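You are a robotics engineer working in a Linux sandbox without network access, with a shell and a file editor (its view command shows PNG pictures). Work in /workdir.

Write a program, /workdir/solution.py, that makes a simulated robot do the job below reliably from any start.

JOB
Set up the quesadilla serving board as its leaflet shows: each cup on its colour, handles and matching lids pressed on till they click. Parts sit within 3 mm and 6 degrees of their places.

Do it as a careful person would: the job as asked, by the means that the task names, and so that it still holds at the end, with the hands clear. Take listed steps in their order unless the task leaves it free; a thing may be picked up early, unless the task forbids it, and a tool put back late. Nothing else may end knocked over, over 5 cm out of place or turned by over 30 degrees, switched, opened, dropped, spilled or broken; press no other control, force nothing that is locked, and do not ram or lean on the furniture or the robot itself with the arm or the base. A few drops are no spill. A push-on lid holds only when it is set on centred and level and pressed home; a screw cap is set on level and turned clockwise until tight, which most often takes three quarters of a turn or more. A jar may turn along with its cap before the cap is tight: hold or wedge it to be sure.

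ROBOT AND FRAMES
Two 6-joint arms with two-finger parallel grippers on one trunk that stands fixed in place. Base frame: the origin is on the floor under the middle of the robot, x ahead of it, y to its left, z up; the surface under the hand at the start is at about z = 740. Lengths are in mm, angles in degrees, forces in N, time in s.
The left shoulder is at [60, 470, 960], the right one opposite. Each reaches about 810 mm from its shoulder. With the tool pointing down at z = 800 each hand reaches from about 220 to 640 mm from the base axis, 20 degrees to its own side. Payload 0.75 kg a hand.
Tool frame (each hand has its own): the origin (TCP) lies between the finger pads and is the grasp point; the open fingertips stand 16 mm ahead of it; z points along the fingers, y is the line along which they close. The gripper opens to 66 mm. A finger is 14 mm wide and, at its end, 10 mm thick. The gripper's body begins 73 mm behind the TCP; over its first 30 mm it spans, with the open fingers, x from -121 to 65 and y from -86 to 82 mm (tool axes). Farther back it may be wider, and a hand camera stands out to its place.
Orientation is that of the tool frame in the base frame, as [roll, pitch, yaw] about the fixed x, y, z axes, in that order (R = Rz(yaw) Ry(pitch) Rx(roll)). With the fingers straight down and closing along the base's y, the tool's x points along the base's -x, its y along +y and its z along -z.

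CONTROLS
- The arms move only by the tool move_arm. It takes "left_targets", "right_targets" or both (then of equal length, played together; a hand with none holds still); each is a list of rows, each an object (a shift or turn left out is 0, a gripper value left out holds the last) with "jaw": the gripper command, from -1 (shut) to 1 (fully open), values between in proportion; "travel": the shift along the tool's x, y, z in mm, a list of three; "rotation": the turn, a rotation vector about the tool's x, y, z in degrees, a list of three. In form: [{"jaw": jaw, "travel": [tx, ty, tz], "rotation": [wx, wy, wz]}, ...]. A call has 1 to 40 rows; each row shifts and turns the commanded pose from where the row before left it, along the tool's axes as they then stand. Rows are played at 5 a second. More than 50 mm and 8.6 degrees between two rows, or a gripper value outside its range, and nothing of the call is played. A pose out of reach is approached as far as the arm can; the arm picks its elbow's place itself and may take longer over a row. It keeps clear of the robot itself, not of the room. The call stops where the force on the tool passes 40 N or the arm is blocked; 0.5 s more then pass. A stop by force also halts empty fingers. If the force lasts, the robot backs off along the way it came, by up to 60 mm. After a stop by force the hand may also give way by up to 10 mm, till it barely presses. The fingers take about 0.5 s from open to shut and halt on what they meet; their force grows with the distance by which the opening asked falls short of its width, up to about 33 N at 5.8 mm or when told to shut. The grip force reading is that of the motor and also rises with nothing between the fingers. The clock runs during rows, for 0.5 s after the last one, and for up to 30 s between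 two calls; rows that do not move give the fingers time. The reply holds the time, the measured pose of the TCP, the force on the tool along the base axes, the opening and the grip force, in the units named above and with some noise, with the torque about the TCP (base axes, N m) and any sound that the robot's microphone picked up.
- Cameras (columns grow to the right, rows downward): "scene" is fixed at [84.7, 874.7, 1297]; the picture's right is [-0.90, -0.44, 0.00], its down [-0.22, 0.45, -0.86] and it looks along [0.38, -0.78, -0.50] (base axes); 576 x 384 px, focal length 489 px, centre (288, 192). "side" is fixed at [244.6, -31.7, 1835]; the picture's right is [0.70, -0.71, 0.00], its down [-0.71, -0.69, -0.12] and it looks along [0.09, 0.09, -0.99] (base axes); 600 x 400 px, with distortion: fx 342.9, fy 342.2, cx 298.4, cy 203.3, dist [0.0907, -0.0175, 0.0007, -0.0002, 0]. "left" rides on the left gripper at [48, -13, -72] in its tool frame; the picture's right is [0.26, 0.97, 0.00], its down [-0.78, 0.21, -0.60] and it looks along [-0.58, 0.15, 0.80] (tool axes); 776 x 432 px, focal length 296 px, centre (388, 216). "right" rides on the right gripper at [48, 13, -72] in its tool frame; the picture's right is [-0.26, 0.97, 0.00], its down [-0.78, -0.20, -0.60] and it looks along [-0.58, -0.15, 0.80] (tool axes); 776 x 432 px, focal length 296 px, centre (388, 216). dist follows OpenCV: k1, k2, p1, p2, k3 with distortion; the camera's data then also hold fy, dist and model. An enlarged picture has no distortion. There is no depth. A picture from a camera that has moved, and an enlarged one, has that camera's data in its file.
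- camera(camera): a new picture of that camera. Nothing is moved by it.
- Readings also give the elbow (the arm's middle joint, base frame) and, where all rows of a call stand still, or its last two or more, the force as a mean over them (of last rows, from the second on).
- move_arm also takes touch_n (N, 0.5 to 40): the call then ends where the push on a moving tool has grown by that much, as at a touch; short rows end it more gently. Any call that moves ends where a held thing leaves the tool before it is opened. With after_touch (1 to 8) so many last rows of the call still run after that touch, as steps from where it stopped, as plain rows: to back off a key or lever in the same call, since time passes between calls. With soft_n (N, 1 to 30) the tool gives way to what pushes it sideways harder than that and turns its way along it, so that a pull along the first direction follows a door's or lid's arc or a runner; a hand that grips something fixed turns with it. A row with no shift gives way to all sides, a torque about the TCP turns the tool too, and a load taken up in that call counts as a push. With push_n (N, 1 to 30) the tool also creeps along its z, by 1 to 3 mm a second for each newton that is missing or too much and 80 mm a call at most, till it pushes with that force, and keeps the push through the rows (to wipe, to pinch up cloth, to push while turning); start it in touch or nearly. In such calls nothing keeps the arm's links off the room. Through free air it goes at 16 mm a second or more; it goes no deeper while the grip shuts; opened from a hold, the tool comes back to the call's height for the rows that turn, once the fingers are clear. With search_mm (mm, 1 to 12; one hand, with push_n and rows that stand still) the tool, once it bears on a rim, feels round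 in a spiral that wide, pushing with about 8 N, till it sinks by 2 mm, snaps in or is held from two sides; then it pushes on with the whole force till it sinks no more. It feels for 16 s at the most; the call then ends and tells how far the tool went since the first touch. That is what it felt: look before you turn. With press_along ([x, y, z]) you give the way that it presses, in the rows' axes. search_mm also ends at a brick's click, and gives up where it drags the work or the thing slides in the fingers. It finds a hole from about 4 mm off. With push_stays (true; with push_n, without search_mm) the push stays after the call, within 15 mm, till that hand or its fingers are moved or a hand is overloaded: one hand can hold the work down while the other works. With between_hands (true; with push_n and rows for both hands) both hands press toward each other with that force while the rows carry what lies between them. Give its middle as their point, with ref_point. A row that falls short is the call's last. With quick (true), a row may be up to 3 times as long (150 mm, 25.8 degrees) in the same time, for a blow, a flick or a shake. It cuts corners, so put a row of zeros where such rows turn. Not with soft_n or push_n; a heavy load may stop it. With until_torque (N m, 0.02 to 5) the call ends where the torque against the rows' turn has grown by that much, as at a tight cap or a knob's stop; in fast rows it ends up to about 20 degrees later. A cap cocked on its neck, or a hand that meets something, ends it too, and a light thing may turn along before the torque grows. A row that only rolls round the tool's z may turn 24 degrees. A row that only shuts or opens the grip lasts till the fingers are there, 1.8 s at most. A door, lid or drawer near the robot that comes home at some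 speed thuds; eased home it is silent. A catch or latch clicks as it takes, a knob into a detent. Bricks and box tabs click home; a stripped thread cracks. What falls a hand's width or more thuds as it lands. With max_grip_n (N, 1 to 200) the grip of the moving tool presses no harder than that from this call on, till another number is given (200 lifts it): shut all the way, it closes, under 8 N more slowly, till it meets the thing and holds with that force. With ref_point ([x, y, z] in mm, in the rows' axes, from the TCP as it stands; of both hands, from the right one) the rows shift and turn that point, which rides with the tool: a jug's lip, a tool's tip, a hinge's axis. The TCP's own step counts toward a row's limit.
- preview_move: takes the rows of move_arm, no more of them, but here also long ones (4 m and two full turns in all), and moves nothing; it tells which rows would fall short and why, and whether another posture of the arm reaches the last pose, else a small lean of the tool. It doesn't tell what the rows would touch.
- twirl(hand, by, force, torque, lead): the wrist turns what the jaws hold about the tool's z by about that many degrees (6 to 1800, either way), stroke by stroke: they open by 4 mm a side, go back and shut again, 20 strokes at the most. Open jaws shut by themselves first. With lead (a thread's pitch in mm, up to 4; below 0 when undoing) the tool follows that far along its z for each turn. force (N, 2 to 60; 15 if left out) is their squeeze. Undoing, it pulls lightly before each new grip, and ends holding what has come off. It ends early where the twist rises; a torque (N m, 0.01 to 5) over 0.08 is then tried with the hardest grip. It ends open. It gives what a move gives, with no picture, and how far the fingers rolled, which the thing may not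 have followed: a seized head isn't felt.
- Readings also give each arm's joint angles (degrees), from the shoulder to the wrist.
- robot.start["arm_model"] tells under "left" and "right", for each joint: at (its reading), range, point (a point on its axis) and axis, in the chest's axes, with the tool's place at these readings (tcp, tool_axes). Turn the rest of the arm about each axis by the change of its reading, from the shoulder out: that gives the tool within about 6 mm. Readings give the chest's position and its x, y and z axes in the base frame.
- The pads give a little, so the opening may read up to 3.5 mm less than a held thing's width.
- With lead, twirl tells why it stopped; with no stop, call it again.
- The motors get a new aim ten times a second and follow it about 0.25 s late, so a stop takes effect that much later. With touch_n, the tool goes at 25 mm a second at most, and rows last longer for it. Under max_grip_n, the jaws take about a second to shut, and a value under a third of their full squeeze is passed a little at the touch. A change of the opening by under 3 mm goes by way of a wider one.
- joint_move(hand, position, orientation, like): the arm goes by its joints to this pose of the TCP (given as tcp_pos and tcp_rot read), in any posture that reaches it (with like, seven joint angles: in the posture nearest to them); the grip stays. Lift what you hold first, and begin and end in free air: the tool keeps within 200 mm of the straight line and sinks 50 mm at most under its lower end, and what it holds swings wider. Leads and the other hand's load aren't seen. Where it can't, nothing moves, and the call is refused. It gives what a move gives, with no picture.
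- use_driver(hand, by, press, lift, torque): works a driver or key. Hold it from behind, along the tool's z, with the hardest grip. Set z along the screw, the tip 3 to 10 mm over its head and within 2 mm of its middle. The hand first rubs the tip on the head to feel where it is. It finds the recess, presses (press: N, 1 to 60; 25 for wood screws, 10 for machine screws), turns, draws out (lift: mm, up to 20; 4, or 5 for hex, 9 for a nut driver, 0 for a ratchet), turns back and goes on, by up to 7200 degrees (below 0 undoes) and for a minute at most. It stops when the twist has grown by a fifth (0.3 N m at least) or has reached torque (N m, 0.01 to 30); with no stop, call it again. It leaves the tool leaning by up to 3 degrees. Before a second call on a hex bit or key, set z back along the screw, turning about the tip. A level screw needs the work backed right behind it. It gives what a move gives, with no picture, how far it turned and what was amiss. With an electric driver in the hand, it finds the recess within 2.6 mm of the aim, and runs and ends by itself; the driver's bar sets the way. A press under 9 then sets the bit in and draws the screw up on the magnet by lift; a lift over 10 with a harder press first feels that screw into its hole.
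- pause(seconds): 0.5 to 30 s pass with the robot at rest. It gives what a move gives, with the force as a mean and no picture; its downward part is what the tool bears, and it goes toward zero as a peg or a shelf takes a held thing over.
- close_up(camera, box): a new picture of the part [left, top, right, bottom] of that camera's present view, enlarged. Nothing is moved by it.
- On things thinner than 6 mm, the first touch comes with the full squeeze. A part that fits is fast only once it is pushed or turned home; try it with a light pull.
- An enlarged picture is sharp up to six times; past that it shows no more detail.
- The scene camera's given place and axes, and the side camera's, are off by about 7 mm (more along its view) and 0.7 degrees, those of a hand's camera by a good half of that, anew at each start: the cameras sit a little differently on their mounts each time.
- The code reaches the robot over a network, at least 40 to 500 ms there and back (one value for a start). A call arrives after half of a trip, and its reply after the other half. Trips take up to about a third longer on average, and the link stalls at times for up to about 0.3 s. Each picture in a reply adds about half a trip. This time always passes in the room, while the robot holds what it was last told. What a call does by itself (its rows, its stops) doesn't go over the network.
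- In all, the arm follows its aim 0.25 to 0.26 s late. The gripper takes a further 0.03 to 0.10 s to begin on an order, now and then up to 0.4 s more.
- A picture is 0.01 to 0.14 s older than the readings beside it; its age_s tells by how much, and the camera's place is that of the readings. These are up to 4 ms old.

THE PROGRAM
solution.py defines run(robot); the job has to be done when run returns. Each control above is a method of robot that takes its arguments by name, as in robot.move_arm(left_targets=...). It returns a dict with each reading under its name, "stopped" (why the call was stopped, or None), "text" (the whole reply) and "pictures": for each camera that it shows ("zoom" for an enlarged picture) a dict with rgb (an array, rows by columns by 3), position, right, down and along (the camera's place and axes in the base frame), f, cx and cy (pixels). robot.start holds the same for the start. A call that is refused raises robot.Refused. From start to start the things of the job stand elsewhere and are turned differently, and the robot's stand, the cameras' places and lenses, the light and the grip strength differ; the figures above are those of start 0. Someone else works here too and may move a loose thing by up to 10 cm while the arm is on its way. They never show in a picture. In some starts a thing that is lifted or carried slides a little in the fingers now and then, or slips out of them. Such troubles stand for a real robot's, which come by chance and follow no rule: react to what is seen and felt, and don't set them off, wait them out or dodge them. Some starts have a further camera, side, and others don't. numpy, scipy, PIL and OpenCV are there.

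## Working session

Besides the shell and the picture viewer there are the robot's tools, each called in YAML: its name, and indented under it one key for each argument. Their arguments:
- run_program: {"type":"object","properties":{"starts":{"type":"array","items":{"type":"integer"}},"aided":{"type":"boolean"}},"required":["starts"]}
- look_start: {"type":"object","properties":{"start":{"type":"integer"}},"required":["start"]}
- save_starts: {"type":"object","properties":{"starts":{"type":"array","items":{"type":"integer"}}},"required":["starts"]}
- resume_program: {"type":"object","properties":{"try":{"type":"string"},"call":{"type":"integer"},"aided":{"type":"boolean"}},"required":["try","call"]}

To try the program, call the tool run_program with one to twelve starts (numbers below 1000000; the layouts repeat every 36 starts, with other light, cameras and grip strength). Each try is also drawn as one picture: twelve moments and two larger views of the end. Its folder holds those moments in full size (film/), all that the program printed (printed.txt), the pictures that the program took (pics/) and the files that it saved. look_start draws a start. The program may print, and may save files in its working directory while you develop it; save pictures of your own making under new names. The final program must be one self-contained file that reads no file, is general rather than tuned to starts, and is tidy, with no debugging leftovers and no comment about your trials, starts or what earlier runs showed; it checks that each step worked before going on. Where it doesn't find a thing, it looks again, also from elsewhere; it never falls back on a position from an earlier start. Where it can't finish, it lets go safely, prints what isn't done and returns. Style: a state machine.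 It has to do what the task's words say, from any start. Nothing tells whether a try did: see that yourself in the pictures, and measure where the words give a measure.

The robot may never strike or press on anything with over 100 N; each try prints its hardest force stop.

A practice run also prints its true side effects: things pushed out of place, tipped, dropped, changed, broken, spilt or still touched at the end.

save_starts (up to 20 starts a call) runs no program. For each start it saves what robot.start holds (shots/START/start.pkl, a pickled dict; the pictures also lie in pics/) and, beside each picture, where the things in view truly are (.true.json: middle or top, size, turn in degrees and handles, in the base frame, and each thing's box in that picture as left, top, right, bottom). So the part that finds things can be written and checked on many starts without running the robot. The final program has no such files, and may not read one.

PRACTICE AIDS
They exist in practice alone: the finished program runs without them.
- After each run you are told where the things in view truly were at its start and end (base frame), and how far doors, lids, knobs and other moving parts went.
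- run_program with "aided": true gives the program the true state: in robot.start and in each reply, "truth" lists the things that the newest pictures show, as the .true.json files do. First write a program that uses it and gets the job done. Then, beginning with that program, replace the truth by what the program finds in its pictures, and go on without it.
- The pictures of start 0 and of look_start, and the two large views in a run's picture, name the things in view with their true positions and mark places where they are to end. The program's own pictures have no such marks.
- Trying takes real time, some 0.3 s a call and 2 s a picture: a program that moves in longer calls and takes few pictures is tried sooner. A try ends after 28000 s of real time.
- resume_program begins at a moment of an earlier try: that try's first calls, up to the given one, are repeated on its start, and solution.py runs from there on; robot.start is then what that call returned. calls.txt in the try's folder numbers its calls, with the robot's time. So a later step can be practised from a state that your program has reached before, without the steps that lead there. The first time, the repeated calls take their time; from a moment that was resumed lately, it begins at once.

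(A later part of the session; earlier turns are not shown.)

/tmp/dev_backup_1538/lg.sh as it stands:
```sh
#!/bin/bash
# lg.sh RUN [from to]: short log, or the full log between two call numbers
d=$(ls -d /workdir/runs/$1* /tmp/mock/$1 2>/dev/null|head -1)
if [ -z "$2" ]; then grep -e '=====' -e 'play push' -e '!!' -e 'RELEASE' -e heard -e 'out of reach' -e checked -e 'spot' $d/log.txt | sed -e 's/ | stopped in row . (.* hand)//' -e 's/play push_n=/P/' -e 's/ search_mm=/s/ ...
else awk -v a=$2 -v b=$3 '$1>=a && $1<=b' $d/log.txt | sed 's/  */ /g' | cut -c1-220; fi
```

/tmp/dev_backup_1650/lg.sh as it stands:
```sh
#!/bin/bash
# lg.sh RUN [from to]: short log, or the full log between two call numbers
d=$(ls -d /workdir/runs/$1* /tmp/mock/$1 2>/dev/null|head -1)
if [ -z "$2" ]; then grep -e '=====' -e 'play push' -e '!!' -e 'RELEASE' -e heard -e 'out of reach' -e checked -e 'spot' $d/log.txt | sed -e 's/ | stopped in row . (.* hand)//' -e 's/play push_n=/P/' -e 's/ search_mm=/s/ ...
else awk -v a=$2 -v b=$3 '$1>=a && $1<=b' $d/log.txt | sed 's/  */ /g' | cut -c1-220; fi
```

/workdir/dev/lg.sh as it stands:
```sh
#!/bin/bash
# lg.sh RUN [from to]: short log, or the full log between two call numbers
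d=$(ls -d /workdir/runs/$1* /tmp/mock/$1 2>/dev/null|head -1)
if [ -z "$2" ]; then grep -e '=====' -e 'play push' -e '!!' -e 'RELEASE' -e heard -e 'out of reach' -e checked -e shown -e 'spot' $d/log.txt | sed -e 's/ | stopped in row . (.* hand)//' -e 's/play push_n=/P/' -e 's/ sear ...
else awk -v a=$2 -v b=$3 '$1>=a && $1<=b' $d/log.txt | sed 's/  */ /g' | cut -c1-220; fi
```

```bash
cd /workdir/dev; bash lg.sh 019_start3 | sed -n 1,200p
```

```text
52 spot rack 0.79(394,191,-86) 0.23(261,186,91) 0.17(703,251,179) 0.13(725,259,-164) 0.12(692,269,176)
52 spot handle 0.84(565,-355,173) 0.77(525,-200,88) 0.62(525,-200,88) 0.59(524,-200,88) 0.58(557,-354,-6) 0.42(584,-358,173) 0.38(525,-351,-5)
52 spot red cup 0.90(459,-340,0) 0.74(459,-340,0) 0.50(458,-339,0) 0.32(321,-370,0) 0.24(320,-371,0) 0.23(319,-368,0) 0.16(453,-319,0)
52 spot white cup 0.74(595,-170,0) 0.22(603,-262,0) 0.21(690,-250,0) 0.18(678,-139,0) 0.14(755,-368,0) 0.12(559,-588,0) 0.11(527,-599,0)
52 spot green cup 0.74(305,-280,0) 0.52(304,-282,0) 0.31(544,-421,0) 0.30(546,-424,0) 0.24(543,-422,0) 0.23(545,-420,0) 0.13(545,-424,0)
52 spot red lid 0.89(318,-369,0) 0.67(318,-368,0) 0.62(318,-368,0)
52 spot white lid 0.88(614,-267,0) 0.21(324,-594,0) 0.19(466,-595,0) 0.19(728,-609,0) 0.19(560,-609,0) 0.19(561,-610,0) 0.15(549,-611,0)
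52 spot green lid 0.87(552,-424,0) 0.75(552,-424,0) 0.73(552,-424,0) 0.70(552,-424,0) 0.57(552,-424,0)
52 spot quesadilla 0.67(514,174,174) 0.56(570,-39,61) 0.54(662,227,129) 0.50(586,62,27) 0.44(501,175,-5) 0.33(558,48,23) 0.32(667,219,124)
59 spot quesadilla 0.51(586,62,28) 0.27(596,69,35) 0.25(572,55,22) 0.19(552,53,2) 0.16(541,54,173) 0.14(453,138,64)
59 ===== handle from [ 525.4 -200.4 740.2] to [-143.0 0.0] right cost 3.4 lean 32 open 32
82 P14s3.0 [388.0 64.1 801.8] op 13.2 F [-3.1 -5.8 1.1] went [-0.5, -0.1, -0.8] | heard: snap: sank
82 -- RELEASE height -0.3 off [-0.4 0.1]
87 checked handle [ 0.0 0.1 -0.1 -0.0 -0.0 -0.1] ok 
87 ===== handle from [ 566.0 -355.0 739.6] to [143.0 0.0] right cost 0.0 lean 0 open 32
107 P14s3.0 [ 399.0 -222.1 805.4] op 12.9 F [-1.4 -0.7 3.6] went [-0.2, -0.1, -0.8] | heard: snap: sank
107 -- RELEASE height -0.4 off [-0.0 -0.2]
112 checked handle [-0.1 0.1 -0.1 0.0 0.0 -0.2] ok 
112 ===== divider from [391.7 251.0 745.5] to [-83.0 0.0] RELAY left cost 0.7 lean 8 open 18
138 P3 [397.4 3.1 799.0] op 4.7 F [-1.4 2.5 4.1] 
138 -- RELEASE height 1.7 off [ 0.2 -0.4]
143 checked divider [-0.7 -0.1 -1.9 -0.0 -0.0 0.1] - TRUE [0.0 0.0 0.1] yaw 0 tilt 0
143 ===== divider from [393.9 3.8 750.3] to [4.0 0.0] right cost 0.6 lean 16 open 18
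166 P3 [397.6 -82.6 795.8] op 4.6 F [-2.7 -2.6 11.8] 
166 -- RELEASE height -1.8 off [0.6 0.4]
171 checked divider [0.0 0.5 0.2 0.0 0.0 0.1] ok TRUE [1.0 1.0 0.1] yaw 0 tilt 0
171 ===== divider from [392.7 221.1 745.9] to [-25.0 0.0] left cost 3.1 lean 24 open 18
194 P3 [389.1 -54.8 792.0] op 4.6 F [-4.0 6.9 9.0] 
194 -- RELEASE height -0.6 off [ 0.2 -0.6]
199 checked divider [-0.0 0.3 -0.3 0.0 0.0 -0.2] ok TRUE [0.0 0.0 0.1] yaw 0 tilt 0
199 ===== divider from [394.1 192.8 745.7] to [-54.0 0.0] left cost 1.4 lean 16 open 18
219 P3 [390.6 -25.7 795.6] op 4.8 F [-2.4 4.7 3.2] 
219 -- RELEASE height 0.2 off [ 0.3 -1.0]
224 checked divider [-1.0 0.4 -0.6 -0.0 -0.0 -0.1] ok TRUE [1.0 0.0 0.1] yaw 0 tilt 0
224 ===== divider from [396.0 162.7 745.7] to [-83.0 0.0] left cost 0.5 lean 8 open 18
247 P3 [397.6 2.8 806.5] op 4.4 F [-2.3 0.8 7.3] 
248 P7s3.0 [397.1 3.4 796.0] op 4.4 F [-3.9 4.2 -1.1] went [-0.4, 0.6, -10.4]: sank
249 -- RELEASE height -0.8 off [ 0.2 -0.7]
254 checked divider [-0.5 -0.2 -1.9 0.0 0.0 0.2] ok TRUE [1.0 0.0 0.1] yaw 0 tilt 0
254 ===== divider from [398.1 132.6 745.7] to [-112.0 0.0] left cost 0.1 lean 8 open 18
274 P3 [396.4 32.7 793.5] op 4.7 F [-1.2 0.3 13.5] 
274 -- RELEASE height -1.5 off [0.6 0.2]
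279 checked divider [-0.2 0.1 -1.7 0.0 0.0 0.4] ok TRUE [1.0 0.0 0.1] yaw 0 tilt 0
279 ===== red cup from [ 459.1 -340.1 739.6] to [ 54.0 -63.0] right cost 0.0 lean 0 open 66
303 P3 [ 334.9 -131.2 791.5] op 51.4 F [-0.1 -0.3 11.6] 
303 -- RELEASE height -2.4 off [1.0 0.2]
308 checked red cup [ -0.0 0.6 -1.2 0.7 -1.0 120.0] ok TRUE [1.0 0.0 0.2] yaw 45 tilt 0
308 ===== white cup from [ 595.1 -170.6 740.2] to [54.0 0.0] right cost 1.0 lean 16 open 66
328 P3 [ 393.3 -131.5 795.1] op 50.5 F [3.0 0.8 8.9] 
328 -- RELEASE height 0.6 off [ 0.1 -0.3]
333 checked white cup [ 0.4 0.0 0.6 0.1 -0.4 -165.0] ok TRUE [1.0 1.0 0.2] yaw 84 tilt 0
333 ===== green cup from [ 305.3 -280.9 739.6] to [54.0 63.0] right cost 0.2 lean 0 open 66
339 !! APPROACH: the green cup is not where it was
348 spot green cup 0.58(354,-295,0) 0.39(528,-409,0) 0.38(531,-415,0) 0.28(527,-411,0)
348 ===== green cup from [ 355.0 -296.0 738.6] to [54.0 63.0] right cost 0.1 lean 0 open 66
368 P3 [ 461.6 -129.8 792.4] op 51.2 F [-0.6 -0.3 8.5] 
368 -- RELEASE height -0.9 off [0.8 0.8]
373 checked green cup [ -0.4 0.2 -1.0 0.5 0.2 105.0] ok TRUE [0.0 0.0 0.2] yaw -80 tilt 0
373 ===== red lid from [ 318.8 -369.0 740.1] to [ 54.0 -63.0] right cost 0.4 lean 0 open 34
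393 P14s3.0 [ 335.7 -130.3 810.9] op 16.3 F [-0.3 -2.5 3.0] went [-0.2, 0.1, -0.9] | heard: snap: sank
393 -- RELEASE height 0.2 off [0.9 1.0]
398 checked red lid [ -0.2 0.8 0.1 -0.0 -0.0 120.0] ok 
398 ===== white lid from [ 614.2 -267.3 740.0] to [54.0 0.0] right cost 0.7 lean 8 open 34
420 P14s3.0 [ 399.4 -126.1 813.0] op 16.4 F [-2.3 -2.9 8.1] went [1.3, 2.3, 0.2] | heard: snap: sank
420 -- RELEASE height 2.7 off [3.5 6.0]
425 checked white lid [ -1.0 0.4 0.6 -0.0 0.0 135.0] ok 
425 ===== green lid from [ 552.8 -424.2 738.9] to [54.0 63.0] right cost 0.0 lean 0 open 34
441 !! ALIGN: the green lid seems to have moved in the fingers
453 shown green lid [-1.7 0.0 -9.7 -0.1 0.7 0.0]
464 P14s3.5 [ 463.2 -127.9 809.7] op 18.0 F [-1.6 -0.9 4.5] went [1.1, 1.1, -10.5] | heard: snap | stops so far: 1, the hardest at 40 N: sank
464 -- RELEASE height -10.8 off [3.3 3.1]
469 checked green lid [ -0.8 0.2 -0.0 0.0 0.0 135.0] ok 
469 ===== spoon from [317.7 138.6 743.6] to [105.0 63.0] right cost 2.5 lean 32 open 21
490 P3 [ 458.6 -184.0 803.7] op 6.2 F [-1.9 -4.3 10.0] stops so far: 1, the hardest at 40 N
490 -- RELEASE height -2.8 off [ 1.5 -0.3]
499 checked spoon [ 0.0 0.2 -0.3 -0.2 -0.4 0.1] ok TRUE [-1.0 1.0 -2.3] yaw -1 tilt 0
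499 ===== spoon from [315.0 191.1 744.1] to [105.0 0.0] right cost 6.9 lean 48 open 21
511 !! ALIGN: the spoon seems to have moved in the fingers
521 shown spoon [-0.0 0.0 -0.5 0.2 0.0 0.0]
531 P3 [ 395.9 -185.4 804.3] op 6.3 F [-4.0 -0.1 3.4] stops so far: 1, the hardest at 40 N
531 -- RELEASE height -2.3 off [1.2 0.9]
540 checked spoon [ 0.0 -0.0 0.1 -4.9 4.0 11.6] NOT OK TRUE [ 2.0 4.0 -2.3] yaw 12 tilt 8
540 ===== spoon from [ 394.5 -184.1 750.5] to [105.0 0.0] right cost 0.1 lean 0 open 21
558 P3 [ 395.8 -182.2 804.1] op 6.7 F [-1.4 0.3 11.6] stops so far: 1, the hardest at 40 N
558 -- RELEASE height 0.4 off [ 1.0 -0.2]
567 checked spoon [ 0.0 0.1 -0.2 -0.1 -0.3 -1.7] ok TRUE [-1.0 1.0 -2.3] yaw -2 tilt 0
567 ===== spoon from [310.9 239.4 744.3] to [105.0 -63.0] left cost 6.6 lean 40 open 21
588 P3 [315.2 182.0 814.0] op 6.5 F [-0.2 0.5 5.4] stops so far: 1, the hardest at 40 N
589 P7s3.5 [321.2 185.6 799.4] op 6.6 F [-2.6 0.7 2.6] went [5.9, 3.6, -14.6] | stops so far: 1, the hardest at 40 N: sank
590 -- RELEASE height 0.5 off [1.4 2.7]
594 ===== spoon from [319.5 185.0 743.5] to [105.0 -63.0] left cost 6.6 lean 40 open 21
608 !! ALIGN: the spoon seems to have moved in the fingers
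618 shown spoon [-0.5 -0.2 1.0 -0.3 -6.6 0.1]
622 !! ALIGN: the rack is not where it was
632 shown spoon [-1.9 -0.2 -0.3 0.4 1.5 -0.1]
638 spot rack 0.90(352,185,95) 0.86(378,164,-174) 0.86(374,211,5) 0.75(400,189,-84) 0.19(375,288,3)
640 !! ALIGN: the rack is not where it was
650 shown spoon [-0.3 -0.4 0.1 -0.1 0.6 0.0]
656 spot rack 0.86(378,163,-175) 0.86(374,210,4) 0.74(352,185,94) 0.74(400,189,-85) 0.45(371,250,5)
665 P3 [432.8 247.4 811.5] op 6.4 F [ 2.5 -0.9 5.8] stops so far: 1, the hardest at 40 N
666 P7s5.0 [436.8 257.1 811.4] op 6.4 F [-10.7 3.4 9.0] went [3.8, 9.6, -0.1] | stops so far: 1, the hardest at 40 N
668 !! INSERT: the spoon does not go down into its place
681 shown spoon [-0.5 -0.0 0.6 0.1 1.4 0.0]
695 P3 [432.7 248.3 811.4] op 6.4 F [ 5.4 -2.1 4.7] stops so far: 1, the hardest at 40 N
696 P7s5.0 [435.8 258.3 811.2] op 6.5 F [-10.3 3.3 5.4] went [3.3, 10.0, -0.1] | stops so far: 1, the hardest at 40 N
698 !! INSERT: the rack is not where it was
711 shown spoon [-0.7 0.1 0.5 0.0 1.6 -0.1]
717 spot rack 0.88(380,224,5) 0.74(359,198,95) 0.74(407,203,-84) 0.73(385,177,-174) 0.36(368,303,9)
726 P3 [328.9 137.1 811.5] op 6.4 F [-1.8 4.6 6.8] stops so far: 1, the hardest at 40 N
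727 P7s5.0 [330.5 145.2 810.6] op 6.5 F [-3.5 -0.7 9.6] went [1.9, 8.1, -0.8] | stops so far: 1, the hardest at 40 N
729 !! INSERT: the spoon does not go down into its place
741 shown spoon [ 2.7 0.2 0.7 0.3 -2.8 -0.0]
751 P3 [382.7 143.1 809.9] op 6.4 F [-2.2 4.2 5.3] stops so far: 1, the hardest at 40 N
752 P7s5.0 [380.1 135.0 791.7] op 6.4 F [ 0.5 -0.1 0.5] went [-2.9, -7.5, -18.2] | stops so far: 1, the hardest at 40 N: sank
753 !! INSERT: the spoon does not go down into its place
765 shown spoon [-1.2 -0.0 0.3 0.1 2.1 0.0]
775 P3 [382.8 156.4 809.5] op 6.4 F [-2.4 4.1 6.3] stops so far: 1, the hardest at 40 N
776 P7s5.0 [385.3 151.0 800.6] op 6.4 F [1.3 3.5 8.8] went [2.7, -5.3, -9.0] | stops so far: 1, the hardest at 40 N
778 !! INSERT: the spoon does not go down into its place
790 shown spoon [-1.9 0.2 0.4 0.2 2.8 -0.0]
796 !! ALIGN: the rack is not where it was
808 shown spoon [-1.5 0.0 0.3 0.3 2.4 -0.1]
814 spot rack 0.36(412,140,-168) 0.30(384,159,101) 0.24(485,282,0) 0.14(395,250,1) 0.09(638,292,-140)
814 !! Not done: a spoon is not in its place.
814 !! Not done: a quesadilla is not in its place.
814 !! Not done: a quesadilla is not in its place.
814 !! Not done: a quesadilla is not in its place.
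814 !! Not done: a quesadilla is not in its place.
816 P3 [375.9 239.6 982.4] op 6.4 F [-0.4 0.3 2.2] stops so far: 1, the hardest at 40 N
817 P3 [376.0 239.7 971.1] op 6.4 F [ 0.6 -0.9 2.8] stops so far: 1, the hardest at 40 N
818 P3 [376.5 239.3 958.5] op 6.4 F [1.0 0.0 2.8] stops so far: 1, the hardest at 40 N
819 P3 [376.2 239.8 946.2] op 6.4 F [0.9 0.0 3.3] stops so far: 1, the hardest at 40 N
820 play max_grip_n=200.0 [377.2 239.1 945.9] op 18.7 F [ 2.0 -0.1 -0.5] heard: thud | stops so far: 1, the hardest at 40 N
825 !! 825 calls 1081
```

View /workdir/runs/019_start3/film.png

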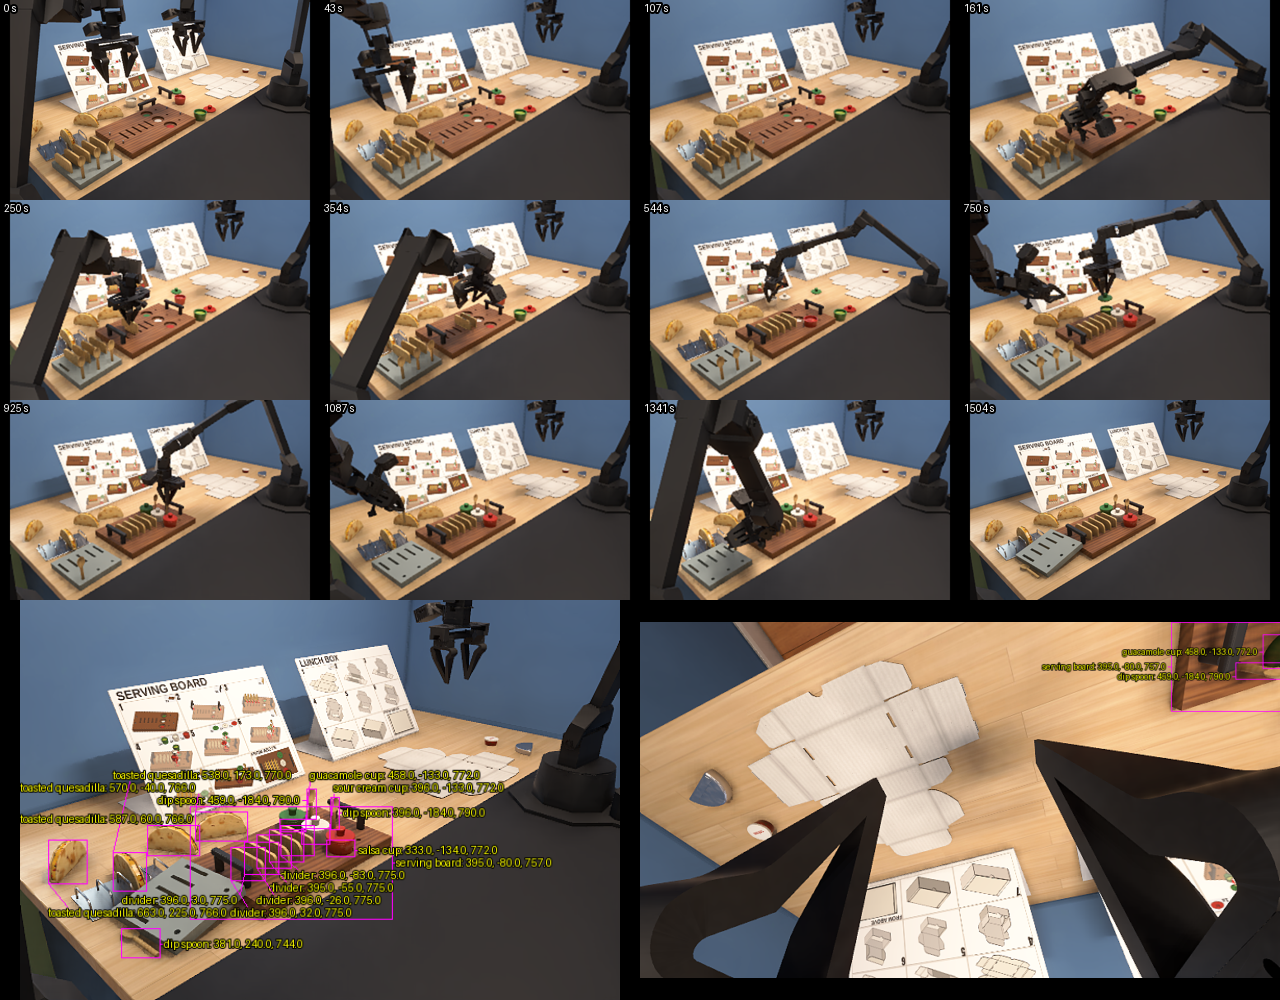

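```bash
cd /workdir/dev; bash lg.sh 019_start15 | cut -c1-150 | sed -n 10,190p
```

```text
59 spot quesadilla 0.63(611,171,175) 0.40(595,172,175) 0.31(632,169,-5) 0.20(619,182,15) 0.20(607,147,141)
59 ===== handle from [ 461.5 -276.2 739.9] to [-40.0 -72.0] RELAY right cost 0.9 lean 16 open 32
79 shown handle [-1.8 -0.2 2.2 -0.0 -0.4 0.0]
90 -- RELEASE height 1.2 off [ 0.7 -0.2]
95 checked handle [-0.4 -1.9 -0.0 -0.0 -0.0 -0.3] - 
95 ===== handle from [332.9 65.6 764.0] to [143.0 0.0] right cost 0.5 lean 16 open 32
112 shown handle [ 0.7 0.0 1.0 -0.0 -0.3 -0.2]
123 P14s3.0 [ 407.3 -115.1 808.0] op 13.1 F [-2.1 -3.4 4.8] went [-0.1, 0.2, -0.8] | heard: snap: sank
123 -- RELEASE height -0.5 off [1.6 0.2]
128 checked handle [ 0.0 -0.3 -0.1 0.0 0.0 -1.0] ok 
128 ===== handle from [576.5 40.7 740.2] to [-143.0 0.0] left cost 10.6 lean 40 open 54
150 shown handle [ 0.5 -0.2 1.3 -0.2 0.6 0.2]
161 P14s3.0 [398.9 172.3 805.8] op 13.0 F [-1.9 1.5 2.4] went [-0.4, -0.3, -0.8] | heard: snap: sank
161 -- RELEASE height 0.5 off [-0.3 0.2]
166 checked handle [-0.4 -0.1 0.3 0.0 -0.0 0.1] ok 
166 ===== divider from [382.8 226.7 745.2] to [4.0 0.0] left cost 0.3 lean 8 open 18
185 shown divider [-0.7 0.0 0.3 0.1 1.6 0.1]
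195 P3 [406.0 24.1 795.3] op 4.9 F [-0.1 1.2 8.4] 
195 -- RELEASE height -1.6 off [-0.0 -0.8]
200 checked divider [-0.2 -0.3 -0.6 -0.0 0.0 -0.2] ok TRUE [ 0.9 -0.0 0.1] yaw 0 tilt 0
200 ===== divider from [392.6 347.8 746.2] to [-25.0 0.0] left cost 0.0 lean 0 open 18
219 shown divider [ 0.2 0.0 1.2 0.2 -0.3 0.1]
229 P3 [407.5 54.2 795.6] op 4.9 F [-2.6 2.2 10.8] 
229 -- RELEASE height -0.7 off [0.2 0.1]
234 checked divider [-0.4 0.2 -1.3 -0.0 0.0 0.4] ok TRUE [ 0.4 -0.0 0.1] yaw 1 tilt 0
234 ===== divider from [389.4 317.3 746.1] to [-54.0 0.0] left cost 0.0 lean 0 open 18
253 shown divider [ 0.1 -0.1 1.8 0.2 -1.1 0.0]
265 P3 [408.4 81.6 806.7] op 4.8 F [-0.8 -0.5 4.9] 
266 P7s3.0 [407.3 82.4 795.2] op 4.8 F [-3.0 2.5 5.3] went [-1.1, 0.9, -11.4]: sank
267 -- RELEASE height -0.4 off [ 0.2 -0.6]
272 checked divider [-0.2 -0.1 -1.1 0.0 0.0 -0.1] ok TRUE [ 0.9 -0.0 0.1] yaw 0 tilt 0
272 ===== divider from [386.9 287.6 746.1] to [-83.0 0.0] left cost 0.0 lean 0 open 18
291 shown divider [-0.3 -0.1 1.2 0.1 -0.4 0.1]
301 P3 [406.7 111.9 795.0] op 5.0 F [-3.0 1.7 11.3] 
301 -- RELEASE height -0.6 off [0.5 0.1]
306 checked divider [-0.3 0.0 -1.4 -0.0 -0.0 0.1] ok TRUE [0.4 0.0 0.1] yaw 0 tilt 0
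306 ===== divider from [383.8 258.6 745.9] to [-112.0 0.0] left cost 0.0 lean 0 open 18
325 shown divider [-0.3 -0.0 1.8 0.2 -0.5 0.1]
337 P3 [404.5 140.0 797.4] op 4.8 F [-0.4 3.8 3.5] 
337 -- RELEASE height 0.6 off [-0.5 -0.1]
342 checked divider [-0.1 -0.1 -0.8 0.0 0.0 -0.1] ok TRUE [1.0 0.0 0.1] yaw 0 tilt 0
342 ===== red cup from [ 607.3 -124.7 739.4] to [ 54.0 -63.0] right cost 1.6 lean 24 open 66
364 shown red cup [-1.3 -0.7 5.5 -0.4 0.9 -0.0]
376 P3 [343.1 -26.0 789.1] op 51.1 F [-3.1 -8.4 6.2] 
376 -- RELEASE height -0.3 off [0.2 0.5]
381 checked red cup [-0.4 -1.1 -0.9 -1.0 0.4 60.0] ok TRUE [-0.1 -1.0 0.2] yaw 63 tilt 0
381 ===== white cup from [ 475.1 -193.3 739.5] to [54.0 0.0] right cost 0.1 lean 8 open 66
394 !! SHOW: the right arm did not get there: stopped in row 13 (right hand): the held thing left the tool; the commanded pose is now the measured one
402 spot white cup 0.64(430,-290,0) 0.57(430,-291,0) 0.56(430,-290,0) 0.55(430,-290,0) 0.26(296,-263,0)
402 ===== green cup from [ 377.6 -346.8 739.4] to [54.0 63.0] right cost 0.9 lean 16 open 66
420 shown green cup [ 0.1 -1.2 1.1 -1.3 0.0 -0.0]
431 P3 [469.6 -22.9 794.1] op 51.4 F [-0.7 -1.6 8.5] 
431 -- RELEASE height -0.6 off [1.2 1.4]
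436 checked green cup [-0.3 -0.1 0.1 -0.2 0.5 30.0] ok TRUE [-0.9 0.1 0.2] yaw -73 tilt 0
436 ===== white cup from [ 430.5 -290.8 739.8] to [54.0 0.0] right cost 0.2 lean 8 open 66
456 shown white cup [ 0.0 -0.4 1.4 0.5 -0.0 -0.0]
466 P3 [407.7 -22.2 792.1] op 51.3 F [-1.2 -3.7 7.4] 
466 -- RELEASE height 0.0 off [0.7 1.3]
471 checked white cup [-1.1 0.2 0.6 0.4 -0.1 45.0] ok TRUE [-1.0 0.1 0.2] yaw 77 tilt 0
471 ===== red lid from [ 542.0 -373.8 740.0] to [ 54.0 -63.0] right cost 0.0 lean 0 open 34
491 shown red lid [-0.3 -0.0 1.5 0.4 -0.2 -0.0]
504 P14s3.0 [345.7 -24.2 810.1] op 16.2 F [-3.6 -4.4 0.9] went [0.6, -0.3, -0.8] | heard: snap: sank
504 -- RELEASE height 0.5 off [1.8 1.4]
509 checked red lid [-1.0 -0.1 0.4 -0.0 0.0 90.0] ok 
509 ===== white lid from [ 292.5 -278.2 740.0] to [54.0 0.0] right cost 0.8 lean 8 open 34
528 shown white lid [ 0.3 -0.8 1.5 -0.5 -0.1 -0.0]
540 P14s3.0 [406.2 -21.2 812.0] op 16.4 F [-1.8 -3.1 2.9] went [-0.1, -0.9, -1.1] | heard: snap: sank
540 -- RELEASE height 1.3 off [0.4 0.3]
545 checked white lid [-0.9 0.3 0.5 0.0 -0.0 45.0] ok 
545 ===== green lid from [ 614.4 -281.6 740.1] to [54.0 63.0] right cost 0.7 lean 16 open 34
565 shown green lid [-1.2 -0.4 0.9 0.2 -0.0 0.0]
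575 P14s3.0 [470.5 -20.3 811.8] op 16.1 F [-2.0 -2.5 5.9] went [0.2, 0.1, -0.7] | heard: snap: sank
575 -- RELEASE height 0.8 off [0.9 0.5]
580 checked green lid [ -0.3 0.0 0.1 -0.0 -0.0 135.0] ok 
580 ===== spoon from [309.0 345.5 743.9] to [105.0 63.0] left cost 5.4 lean 40 open 21
602 shown spoon [-1.1 0.1 0.1 -0.1 0.7 -0.0]
612 P3 [469.1 -75.4 804.2] op 6.3 F [-8.2 9.4 8.7] 
612 -- RELEASE height -3.1 off [ 0.4 -1.8]
621 checked spoon [-0.0 0.3 -0.4 1.0 -0.4 5.6] NOT OK TRUE [ 0.1 0.2 -2.3] yaw 0 tilt 0
621 ===== spoon from [470.0 -76.1 749.5] to [105.0 63.0] right cost 0.4 lean 8 open 21
641 shown spoon [-1.8 -0.2 -0.8 -0.6 2.3 -0.1]
651 P3 [469.8 -73.5 809.1] op 6.7 F [0.1 0.8 3.9] 
652 P7s3.5 [469.0 -74.2 804.1] op 6.5 F [ 4.7 12.3 9.1] went [-0.7, -0.6, -2.3]
654 -- RELEASE height -0.2 off [1.6 0.5]
663 checked spoon [ 0.1 0.4 -0.0 0.2 0.6 -6.8] NOT OK TRUE [ 0.1 1.2 -2.3] yaw -9 tilt 0
663 ===== spoon from [469.2 -75.3 750.6] to [105.0 63.0] right cost 0.3 lean 8 open 21
680 shown spoon [-1.3 0.0 -0.7 -0.2 2.7 0.1]
690 P3 [469.1 -73.4 804.4] op 6.5 F [-3.6 -3.6 6.3] 
690 -- RELEASE height -0.5 off [0.9 1.4]
699 checked spoon [ 0.1 0.2 -0.1 0.4 0.1 -4.9] NOT OK TRUE [-0.9 0.2 -2.3] yaw -5 tilt 0
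699 ===== spoon from [468.6 -75.1 750.4] to [105.0 63.0] right cost 0.4 lean 8 open 21
717 shown spoon [-1.4 0.0 -0.8 0.1 1.1 0.0]
727 P3 [470.0 -74.0 803.2] op 6.7 F [-1.3 -0.6 11.0] 
727 -- RELEASE height -0.6 off [1.7 0.8]
736 checked spoon [ 0.0 0.2 -0.1 0.3 0.0 -4.4] NOT OK TRUE [-0.9 1.2 -2.3] yaw -5 tilt 0
736 ===== spoon from [468.6 -75.0 750.5] to [105.0 63.0] right cost 0.4 lean 8 open 21
753 shown spoon [-1.2 0.0 -0.9 -0.1 1.1 0.0]
765 P3 [469.7 -74.0 814.5] op 6.8 F [-3.7 -3.5 5.1] 
766 P7s5.0 [469.6 -73.5 805.1] op 6.8 F [-0.4 -0.7 5.8] went [-0.1, 0.2, -8.4]: sank
767 -- RELEASE height 0.1 off [1.6 0.7]
776 checked spoon [ -0.0 0.3 -0.0 0.4 -0.1 -10.7] NOT OK TRUE [-0.9 1.2 -2.3] yaw -12 tilt 0
776 ===== spoon from [468.9 -74.9 750.5] to [105.0 63.0] right cost 0.3 lean 8 open 21
793 shown spoon [-2.8 0.0 -0.4 -0.2 1.9 0.0]
806 P3 [470.2 -71.9 821.5] op 6.3 F [-5.5 -3.9 1.7] 
807 P7s5.0 [468.3 -75.1 805.2] op 6.3 F [2.6 6.5 7.7] went [-2.0, -2.8, -4.0]
809 -- RELEASE height -1.6 off [ 0.2 -0.1]
818 checked spoon [ 0.1 0.1 -0.1 0.5 0.5 -5.7] ok TRUE [ 0.1 0.2 -2.3] yaw -6 tilt 0
818 ===== spoon from [304.9 294.3 744.4] to [105.0 0.0] left cost 2.8 lean 32 open 21
838 shown spoon [ 3.3 0.2 0.4 -0.1 -1.5 -0.1]
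851 P3 [406.2 -75.7 816.5] op 6.6 F [-1.8 1.8 1.7] 
852 P7s3.0 [407.8 -76.9 802.1] op 6.6 F [ 2.0 -10.5 10.4] went [0.6, -0.6, -2.9]
854 -- RELEASE height -5.0 off [ 0.6 -3.9]
863 checked spoon [ 0.2 0.1 0.0 -0.6 4.6 -9.7] NOT OK TRUE [ 3.0 1.1 -2.3] yaw -10 tilt 6
863 ===== spoon from [406.6 -76.8 750.3] to [105.0 0.0] right cost 0.0 lean 0 open 21
883 shown spoon [-3.3 0.1 -1.0 0.0 2.1 -0.1]
896 P3 [406.5 -71.0 812.3] op 6.5 F [-4.1 -2.5 3.5] 
897 P7s3.5 [406.4 -70.1 804.9] op 6.6 F [-2.2 -1.6 3.2] went [-0.3, 0.1, -5.8]: sank
898 -- RELEASE height 0.1 off [1.0 3.1]
907 checked spoon [ 0.1 0.4 -0.1 0.1 0.4 -9.6] NOT OK TRUE [ 0.0 1.2 -2.3] yaw -10 tilt 0
907 ===== spoon from [405.9 -76.4 750.7] to [105.0 0.0] right cost 0.0 lean 0 open 21
926 shown spoon [-0.4 0.1 -1.4 -0.1 -0.6 -0.0]
936 P3 [405.8 -75.9 802.2] op 6.4 F [-0.6 -0.8 12.2] 
936 -- RELEASE height 0.2 off [ 0.7 -0.7]
945 checked spoon [ 0.0 0.2 -0.2 0.3 0.1 -0.1] ok TRUE [ 0.0 0.2 -2.3] yaw 0 tilt 0
945 ===== spoon from [301.1 246.6 744.5] to [105.0 -63.0] left cost 1.6 lean 24 open 21
965 shown spoon [ 0.1 0.3 0.0 0.3 -0.1 0.0]
975 P3 [344.3 -79.4 804.0] op 6.5 F [1.2 2.6 9.7] 
975 -- RELEASE height -3.2 off [ 1.0 -2.7]
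984 checked spoon [ 0.0 -0.1 -0.1 0.2 -0.2 -0.4] ok TRUE [-0.1 1.2 -2.3] yaw 0 tilt 0
984 ===== quesadilla from [532.3 320.9 741.8] to [-10.5 0.0] left cost 1.0 lean 0 open 25
1001 shown quesadilla [-3.3 0.1 2.2 0.4 -1.1 0.1]
1014 -- RELEASE height 0.6 off [0.0 0.2]
1021 checked quesadilla [-0.5 0.9 -0.5 0.2 -0.0 0.6] ok TRUE [-0.8 1.5 0.6] yaw 1 tilt 0
1021 ===== quesadilla from [612.0 171.3 740.8] to [-39.5 0.0] left cost 4.8 lean 16 open 25
1038 shown quesadilla [ 3.2 0.1 2.6 -0.1 0.8 0.4]
1050 -- RELEASE height 0.9 off [-0.8 0.1]
1057 checked quesadilla [ 0.7 -0.3 -0.2 -0.2 -0.0 0.3] ok TRUE [-1.3 0.5 0.6] yaw 0 tilt 0
1057 ===== quesadilla from [665.9 253.0 739.9] to [-68.5 0.0] left cost 11.8 lean 32 open 39
1075 shown quesadilla [ 2.6 0.1 0.7 0.2 0.3 -0.3]
1088 -- RELEASE height 0.1 off [0.8 0.1]
1095 checked quesadilla [ 0.2 0.3 -0.1 -0.1 0.0 0.8] ok TRUE [-0.8 0.5 0.6] yaw 1 tilt 0
1095 ===== quesadilla from [644.7 81.1 740.3] to [-85.0 72.0] RELAY left cost 10.5 lean 40 open 47
1112 shown quesadilla [ 0.1 -0.3 -0.9 -0.3 1.2 0.5]
1124 -- RELEASE height 1.0 off [-0.1 -0.1]
1131 checked quesadilla [-0.6 0.1 -0.0 -0.2 -0.0 -0.2] - TRUE [ 0.2 -0.5 0.6] yaw -90 tilt 0
1131 ===== quesadilla from [474.0 113.8 764.0] to [-97.5 0.0] left cost 2.1 lean 0 open 25
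1148 shown quesadilla [ 0.7 0.4 1.8 0.0 -0.8 0.2]
1162 -- RELEASE height -1.5 off [-0.2 0.3]
1169 checked quesadilla [ 2.4 0.2 -0.2 0.1 -0.0 0.5] NOT OK TRUE [-3.3 0.6 0.6] yaw 1 tilt 0
1169 ===== quesadilla from [399.9 125.9 764.0] to [-97.5 0.0] left cost 6.9 lean 0 open 25
1179 !! GRASP: the hand does not get to the quesadilla
1183 ===== quesadilla from [400.3 125.6 764.4] to [-97.5 0.0] left cost 1.3 lean 0 open 25
1195 !! GRASP: the hand does not get to the quesadilla
1199 ===== quesadilla from [400.2 125.5 764.4] to [-97.5 0.0] left cost 1.3 lean 0 open 25
1211 !! GRASP: the hand does not get to the quesadilla
1215 ===== quesadilla from [400.7 125.4 764.4] to [-97.5 0.0] left cost 1.4 lean 0 open 25
1227 !! GRASP: the hand does not get to the quesadilla
1231 ===== quesadilla from [400.6 125.6 764.4] to [-97.5 0.0] left cost 1.4 lean 0 open 25
1243 !! GRASP: the hand does not get to the quesadilla
1247 ===== quesadilla from [400.5 125.5 764.4] to [-97.5 0.0] left cost 1.4 lean 0 open 25
1259 !! GRASP: the hand does not get to the quesadilla
1263 ===== quesadilla from [400.7 125.3 764.6] to [-97.5 0.0] left cost 1.3 lean 0 open 25
1282 shown quesadilla [0.9 1.3 1.4 0.5 1.0 0.5]
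1293 -- RELEASE height -0.1 off [ 0.1 -0.3]
1300 checked quesadilla [-0.2 0.4 -0.2 -0.4 -0.0 0.8] ok TRUE [-1.3 -0.5 0.6] yaw 0 tilt 0
1304 checked spoon [ 0.1 -0.2 -0.1 0.1 -0.3 0.7] ok TRUE [ 0.9 0.1 -2.3] yaw 0 tilt 0
1304 checked spoon [ 0.0 0.2 -0.2 0.6 -0.2 -1.9] ok TRUE [ 0.0 0.2 -2.3] yaw -1 tilt 0
1304 checked spoon [ 0.0 0.3 -0.1 1.7 -0.5 -6.6] - TRUE [ 0.1 -0.8 -2.3] yaw -6 tilt 0
1308 checked quesadilla [ 0.4 0.8 -0.3 -0.1 -0.0 0.2] ok TRUE [-1.3 -0.5 0.6] yaw 0 tilt 0
1308 checked quesadilla [ 4.5 -0.7 -0.3 -0.1 0.0 0.8] - TRUE [ 3.2 -0.5 -2.4] yaw 1 tilt 0
1308 checked quesadilla [ 0.6 -0.5 -0.2 -0.1 0.0 0.2] ok TRUE [-2.3 0.5 0.6] yaw 0 tilt 0
1308 checked quesadilla [-1.0 1.0 -0.6 -0.0 -0.0 0.4] ok TRUE [-1.8 0.5 0.6] yaw 1 tilt 0
1308 ===== spoon from [468.8 -76.1 750.0] to [105.0 63.0] right cost 0.3 lean 8 open 21
1328 shown spoon [-0.5 0.1 -0.4 0.0 1.9 -0.0]
1339 P3 [470.3 -73.0 804.6] op 6.7 F [-1.5 -1.8 9.5] 
1339 -- RELEASE height -0.2 off [1.3 0.1]
1348 checked spoon [ 0.1 0.2 -0.1 0.3 0.1 -2.3] ok TRUE [ 0.1 0.2 -2.3] yaw -2 tilt 0
1348 ===== quesadilla from [407.6 96.5 764.3] to [-68.5 0.0] left cost 1.3 lean 0 open 25
1361 !! GRASP: the hand does not get to the quesadilla
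1365 ===== quesadilla from [407.1 95.3 764.2] to [-68.5 0.0] left cost 2.0 lean 0 open 25
1377 !! GRASP: the hand does not get to the quesadilla
```

```bash
cd /workdir/dev; bash lg.sh 019_start3 425 466; bash lg.sh 019_start15 362 364;  bash lg.sh 019_start15 381 402
```

```text
425 fit 140 board sup 0.58 seen 337 share 0.59 d [-0.4 0.1 0.5 -0.0 0.0 0.1] at [395.1 -78.9 764.5]
425 fit 141 white lid sup 0.86 seen 66 share 0.68 d [1.5 1.3 0.6 0.0 0.0 0.0] at [ 395.5 -131.9 784.5]
425 checked white lid [ -1.0 0.4 0.6 -0.0 0.0 135.0] ok 
425 ===== green lid from [ 552.8 -424.2 738.9] to [54.0 63.0] right cost 0.0 lean 0 open 34
426 move r 1 [ 395.2 -134.4 883.6] err [ 0.4 -0.6 0.9] 0.1 Fz -4.6 op 66.1 
428 move r 12 [ 556.2 -424.2 836.9] err [ 1.4 -0.5 2.1] 0.5 Fz 1.9 op 66.1 
429 fit 142 green lid sup 0.96 seen 96 share 1.00 d [-0.3 -0.6 0.4 -0.0 0.0 -0.0] at [ 552.6 -424.8 740.4]
430 move r 3 [ 555.9 -424.8 800.4] err [ 0.6 -0.5 -0.2] 0.3 Fz 1.8 op 66.1 
431 fit 143 green lid sup 0.92 seen 97 share 1.00 d [-0.0 0.1 1.0 -0.0 0.0 -0.0] at [ 552.5 -424.6 741.0]
431 -- GRASP
432 move r 3 [ 555.8 -424.6 789.0] err [ 0.7 -0.5 -0.3] 0.2 Fz 1.8 op 34.2 
433 move r 3 [ 555.8 -424.6 774.0] err [-0.9 1.7 -0.6] 0.2 Fz 2.1 op 34.2 
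434 move r 2 [ 555.8 -424.6 769.0] err [-1.0 -0.2 -1.3] 0.3 Fz 2.6 op 34.2 
435 play max_grip_n=200 [ 555.3 -425.4 768.2] op 16.1 grip 33.1 F [-0.2 -0.8 2.4] stops so far: 1, the hardest at 40 N | stopped in row 2 (right hand): the force on the tool passed its limit at 40 N (the readings are fro
436 move r 3 [ 555.3 -425.4 776.2] err [-0.5 -1.3 2.2] 0.2 Fz -0.8 op 17.3 stops so far: 1, the hardest at 40 N
437 move r 5 [ 555.3 -425.4 813.2] err [-1.3 1.2 2.6] 0.3 Fz -4.1 op 17.3 stops so far: 1, the hardest at 40 N
437 -- ALIGN
438 move r 2 [ 554.0 -424.2 869.8] err [-0.0 1.1 4.9] 0.2 Fz -3.3 op 17.3 stops so far: 1, the hardest at 40 N
440 move r 14 [ 459.8 -130.9 863.1] err [-1.9 0.8 0.8] 0.2 Fz 1.4 op 17.3 stops so far: 1, the hardest at 40 N
441 fit 144 green lid sup 0.43 seen 69 share 0.69 d [-2.8 0.4 -4.2 0.4 1.9 0.0] at [ 454.1 -133.4 832.9]
441 fit 145 green lid sup 0.85 seen 67 share 0.68 d [-1.6 0.2 -9.6 0.2 0.8 0.0] at [ 455.1 -132.7 827.5]
441 !! ALIGN: the green lid seems to have moved in the fingers
441 -- RECOVER
443 move r 3 [ 457.7 -130.1 871.5] err [1.4 1.2 1.1] 0.1 Fz -3.7 op 17.3 stops so far: 1, the hardest at 40 N
444 move r 5 [ 457.7 -130.1 903.5] err [-0.6 -0.1 2.5] 0.1 Fz -3.0 op 17.3 stops so far: 1, the hardest at 40 N
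444 -- SHOW
445 move r 1 [ 457.1 -130.2 906.0] err [-0.0 0.2 3.3] 0.4 Fz -2.1 op 17.3 stops so far: 1, the hardest at 40 N
447 move r 11 [422.3 -90.0 889.7] err [ 0.2 -0.3 -0.4] 0.2 Fz 2.3 op 17.3 stops so far: 1, the hardest at 40 N
449 move l 1 [ 340.9 500.0 1036.9] err [-0.8 -0.0 5.0] 0.9 Fz -3.0 op 66.1 stops so far: 1, the hardest at 40 N
451 move l 24 [433.0 99.5 937.8] err [-0.7 2.3 -2.1] 0.2 Fz 1.6 op 66.1 stops so far: 1, the hardest at 40 N
453 move l 24 [ 340.0 500.0 1030.0] err [ 1.0 -1.3 3.4] 0.3 Fz -2.3 op 66.1 stops so far: 1, the hardest at 40 N
453 fingers sup 0.92 seen 127 [-0.4 0.0 0.5 0.0 0.1 0.0]
453 fit 146 green lid sup 0.72 seen 145 share 0.74 d [-1.7 0.0 -9.7 -0.1 0.7 0.0] at [418.6 -90.3 852.7]
453 fit 147 green lid sup 0.71 seen 146 share 0.74 d [-8.9 -0.0 -8.7 -0.3 15.3 0.0] at [418.6 -90.3 852.6]
453 fit 148 green lid sup 0.71 seen 145 share 0.74 d [ 5.5 -0.0 -9.0 -0.3 -14.0 -0.0] at [418.6 -90.3 852.7]
453 fit 149 green lid sup 0.71 seen 146 share 0.75 d [-15.4 -0.0 -5.8 -0.3 30.0 0.0] at [418.6 -90.3 852.7]
453 fit 150 green lid sup 0.45 seen 140 share 0.70 d [ 8.7 0.3 -4.1 0.7 -22.5 -0.0] at [416.8 -90.1 856.4]
453 shown green lid [-1.7 0.0 -9.7 -0.1 0.7 0.0]
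453 -- ALIGN
454 move r 1 [421.8 -90.5 886.1] err [-0.1 0.1 -0.1] 0.0 Fz 0.0 op 17.3 stops so far: 1, the hardest at 40 N
456 move r 11 [ 460.8 -130.1 872.8] err [0.5 0.3 0.8] 0.3 Fz 2.0 op 17.3 stops so far: 1, the hardest at 40 N
457 fit 151 green lid sup 0.89 seen 67 share 0.68 d [ 0.2 0.1 -0.1 0.2 -0.1 -0.0] at [ 458.8 -131.8 837.0]
457 fit 152 green lid sup 0.89 seen 67 share 0.68 d [ 0.2 0.1 -0.2 0.2 -0.2 0.0] at [ 458.9 -131.7 836.9]
457 fit 153 board sup 0.70 seen 281 share 0.47 d [ 0.2 -0.0 1.2 -0.1 0.2 -0.1] at [395.0 -79.1 765.2]
457 fit 154 green cup sup 0.97 seen 53 share 0.40 d [-0.1 0.1 0.0 0.0 0.0 0.0] at [ 458.0 -132.7 754.9]
458 move r 5 [ 460.5 -130.5 836.9] err [ 1.1 -1.0 0.8] 0.3 Fz 2.4 op 17.3 stops so far: 1, the hardest at 40 N
459 fit 155 green lid sup 0.73 seen 68 share 0.69 d [ 0.0 0.1 0.1 0.3 0.3 -0.0] at [ 459.3 -134.1 801.0]
459 fit 156 green lid sup 0.71 seen 67 share 0.68 d [-0.1 0.1 0.1 0.3 0.1 -0.0] at [ 459.2 -134.2 801.0]
459 fit 157 board sup 0.73 seen 168 share 0.30 d [ 0.4 0.2 0.7 -0.0 0.2 -0.0] at [395.2 -79.4 764.7]
459 fit 158 green cup sup 0.98 seen 21 share 0.16 d [0.1 0.2 0.0 0.0 0.0 0.0] at [ 458.1 -132.9 754.5]
460 move r 3 [ 460.4 -130.7 831.5] err [-2.0 2.3 -1.7] 0.4 Fz 1.0 op 17.3 stops so far: 1, the hardest at 40 N
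460 -- INSERT
461 move r 2 [ 460.4 -130.7 828.5] err [-0.7 -2.3 -1.2] 0.4 Fz 0.1 op 17.3 stops so far: 1, the hardest at 40 N
462 move r 1 [ 460.4 -130.7 827.3] err [ 0.5 -0.1 1.0] 0.5 Fz 0.8 op 17.3 stops so far: 1, the hardest at 40 N
463 move r 5 [ 460.4 -130.7 822.0] err [0.5 0.9 0.5] 0.2 Fz 1.5 op 17.3 stops so far: 1, the hardest at 40 N
464 play push_n=14 search_mm=3.5 [ 463.2 -127.9 809.7] op 18.0 grip 2.5 F [-1.6 -0.9 4.5] the right went: [1.1, 1.1, -10.5] | heard: snap | stops so far: 1, the hardest at 40 N | stopped in row 3 (right hand): sank
464 -- RELEASE height -10.8 off [3.3 3.1]
465 play max_grip_n=200.0 [ 463.3 -128.1 809.9] op 26.4 grip 0.1 F [0.6 0.3 0.8] stops so far: 1, the hardest at 40 N
466 move r 3 [ 463.3 -128.1 817.9] err [0.8 0.9 5.6] 0.4 Fz -1.5 op 26.7 stops so far: 1, the hardest at 40 N
362 move l 23 [438.6 102.2 943.3] err [-0.9 0.6 -0.7] 0.4 Fz 2.0 op 65.8 
364 move l 24 [ 340.0 500.0 1030.0] err [0.2 0.0 0.7] 0.3 Fz -1.1 op 65.8 
364 fingers sup 0.90 seen 127 [-1.5 0.0 0.6 0.0 0.3 0.1]
364 fit 128 red cup sup 0.63 seen 166 share 0.76 d [ 0.2 0.0 4.5 0.4 -0.6 -0.0] at [426.0 -87.7 867.9]
364 fit 129 red cup sup 0.62 seen 167 share 0.76 d [-5.1 -3.1 5.3 -6.9 12.0 0.0] at [426.3 -87.7 867.7]
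364 fit 130 red cup sup 0.62 seen 166 share 0.76 d [ 4.3 2.6 5.6 7.3 -12.4 -0.0] at [424.5 -87.5 868.6]
364 fit 131 red cup sup 0.30 seen 180 share 0.80 d [-2.7 -1.5 -1.2 -2.7 4.7 -0.0] at [438.5 -87.5 864.4]
364 fit 132 red cup sup 0.63 seen 167 share 0.77 d [ 9.3 5.5 7.6 14.6 -25.0 0.0] at [424.3 -87.5 868.9]
364 shown red cup [-1.3 -0.7 5.5 -0.4 0.9 -0.0]
364 -- ALIGN
381 fit 139 board sup 0.65 seen 420 share 0.71 d [-0.1 -0.4 0.1 0.1 0.0 0.1] at [404.3 28.0 764.1]
381 fit 140 red cup sup 0.82 seen 128 share 1.00 d [-1.2 -0.2 -0.9 -0.6 0.8 0.0] at [340.9 -26.4 754.1]
381 checked red cup [-0.4 -1.1 -0.9 -1.0 0.4 60.0] ok TRUE [-0.1 -1.0 0.2] yaw 63 tilt 0
381 ===== white cup from [ 475.1 -193.3 739.5] to [54.0 0.0] right cost 0.1 lean 8 open 66
382 move r 1 [324.1 -20.2 866.5] err [-1.0 1.8 10.0] 1.4 Fz -0.9 op 66.0 
384 move r 9 [ 470.8 -195.9 847.4] err [1.4 0.8 1.8] 0.1 Fz 1.8 op 66.0 
385 fit 141 white cup sup 0.68 seen 130 share 1.00 d [-1.2 2.4 1.0 0.0 -0.0 -0.0] at [ 473.9 -190.9 741.0]
386 move r 3 [ 473.4 -191.2 811.2] err [-0.3 0.4 0.8] 0.3 Fz 2.6 op 66.0 
387 fit 142 white cup sup 0.72 seen 130 share 1.00 d [-0.0 -0.4 1.2 -0.0 -0.0 -0.0] at [ 473.8 -191.3 741.2]
387 -- GRASP
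388 move r 4 [ 474.6 -190.9 799.5] err [-0.8 0.6 0.1] 0.3 Fz 2.4 op 66.0 
389 move r 3 [ 475.6 -190.3 784.5] err [ 0.6 -0.5 -0.1] 0.4 Fz 1.7 op 66.0 
390 move r 2 [ 475.6 -190.3 779.5] err [ 0.8 -1.0 0.1] 0.5 Fz 1.3 op 66.0 
391 play max_grip_n=20 [ 476.9 -190.8 779.5] op 50.7 grip 17.2 F [0.1 0.5 1.1] 
392 move r 3 [ 476.9 -190.8 787.5] err [2.6 0.6 4.2] 1.0 Fz -4.3 op 50.7 
393 move r 5 [ 476.9 -190.8 824.5] err [-3.4 -2.0 1.5] 0.4 Fz -4.0 op 50.7 
393 -- SHOW
394 move r 11 [422.3 -90.0 901.5] err [-4.8 -0.8 -0.6] 0.3 Fz -0.7 op 11.7 stopped in row 13 (right hand): the held thing left the tool
394 !! SHOW: the right arm did not get there: stopped in row 13 (right hand): the held thing left the tool; the commanded pose is now the measured one
394 -- RECOVER
396 play max_grip_n=200.0 [417.8 -91.1 901.0] op 7.9 grip 0.0 F [-2.4 -3.6 -1.8] 
396 -- SEARCH
397 move r 1 [417.8 -91.1 901.0] err [ 0.1 -0.1 -0.4] 0.1 Fz 2.0 op 7.9 
399 move r 6 [ 400.5 -102.8 989.2] err [-1.6 -1.9 -2.5] 0.2 Fz -3.1 op 65.5 
401 move r 16 [ 429.9 -103.5 989.2] err [1.1 3.4 0.9] 0.3 Fz -1.5 op 65.5 
402 spot white cup 0.64(430,-290,0) 0.57(430,-291,0) 0.56(430,-290,0) 0.55(430,-290,0) 0.26(296,-263,0)
402 ===== green cup from [ 377.6 -346.8 739.4] to [54.0 63.0] right cost 0.9 lean 16 open 66
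```

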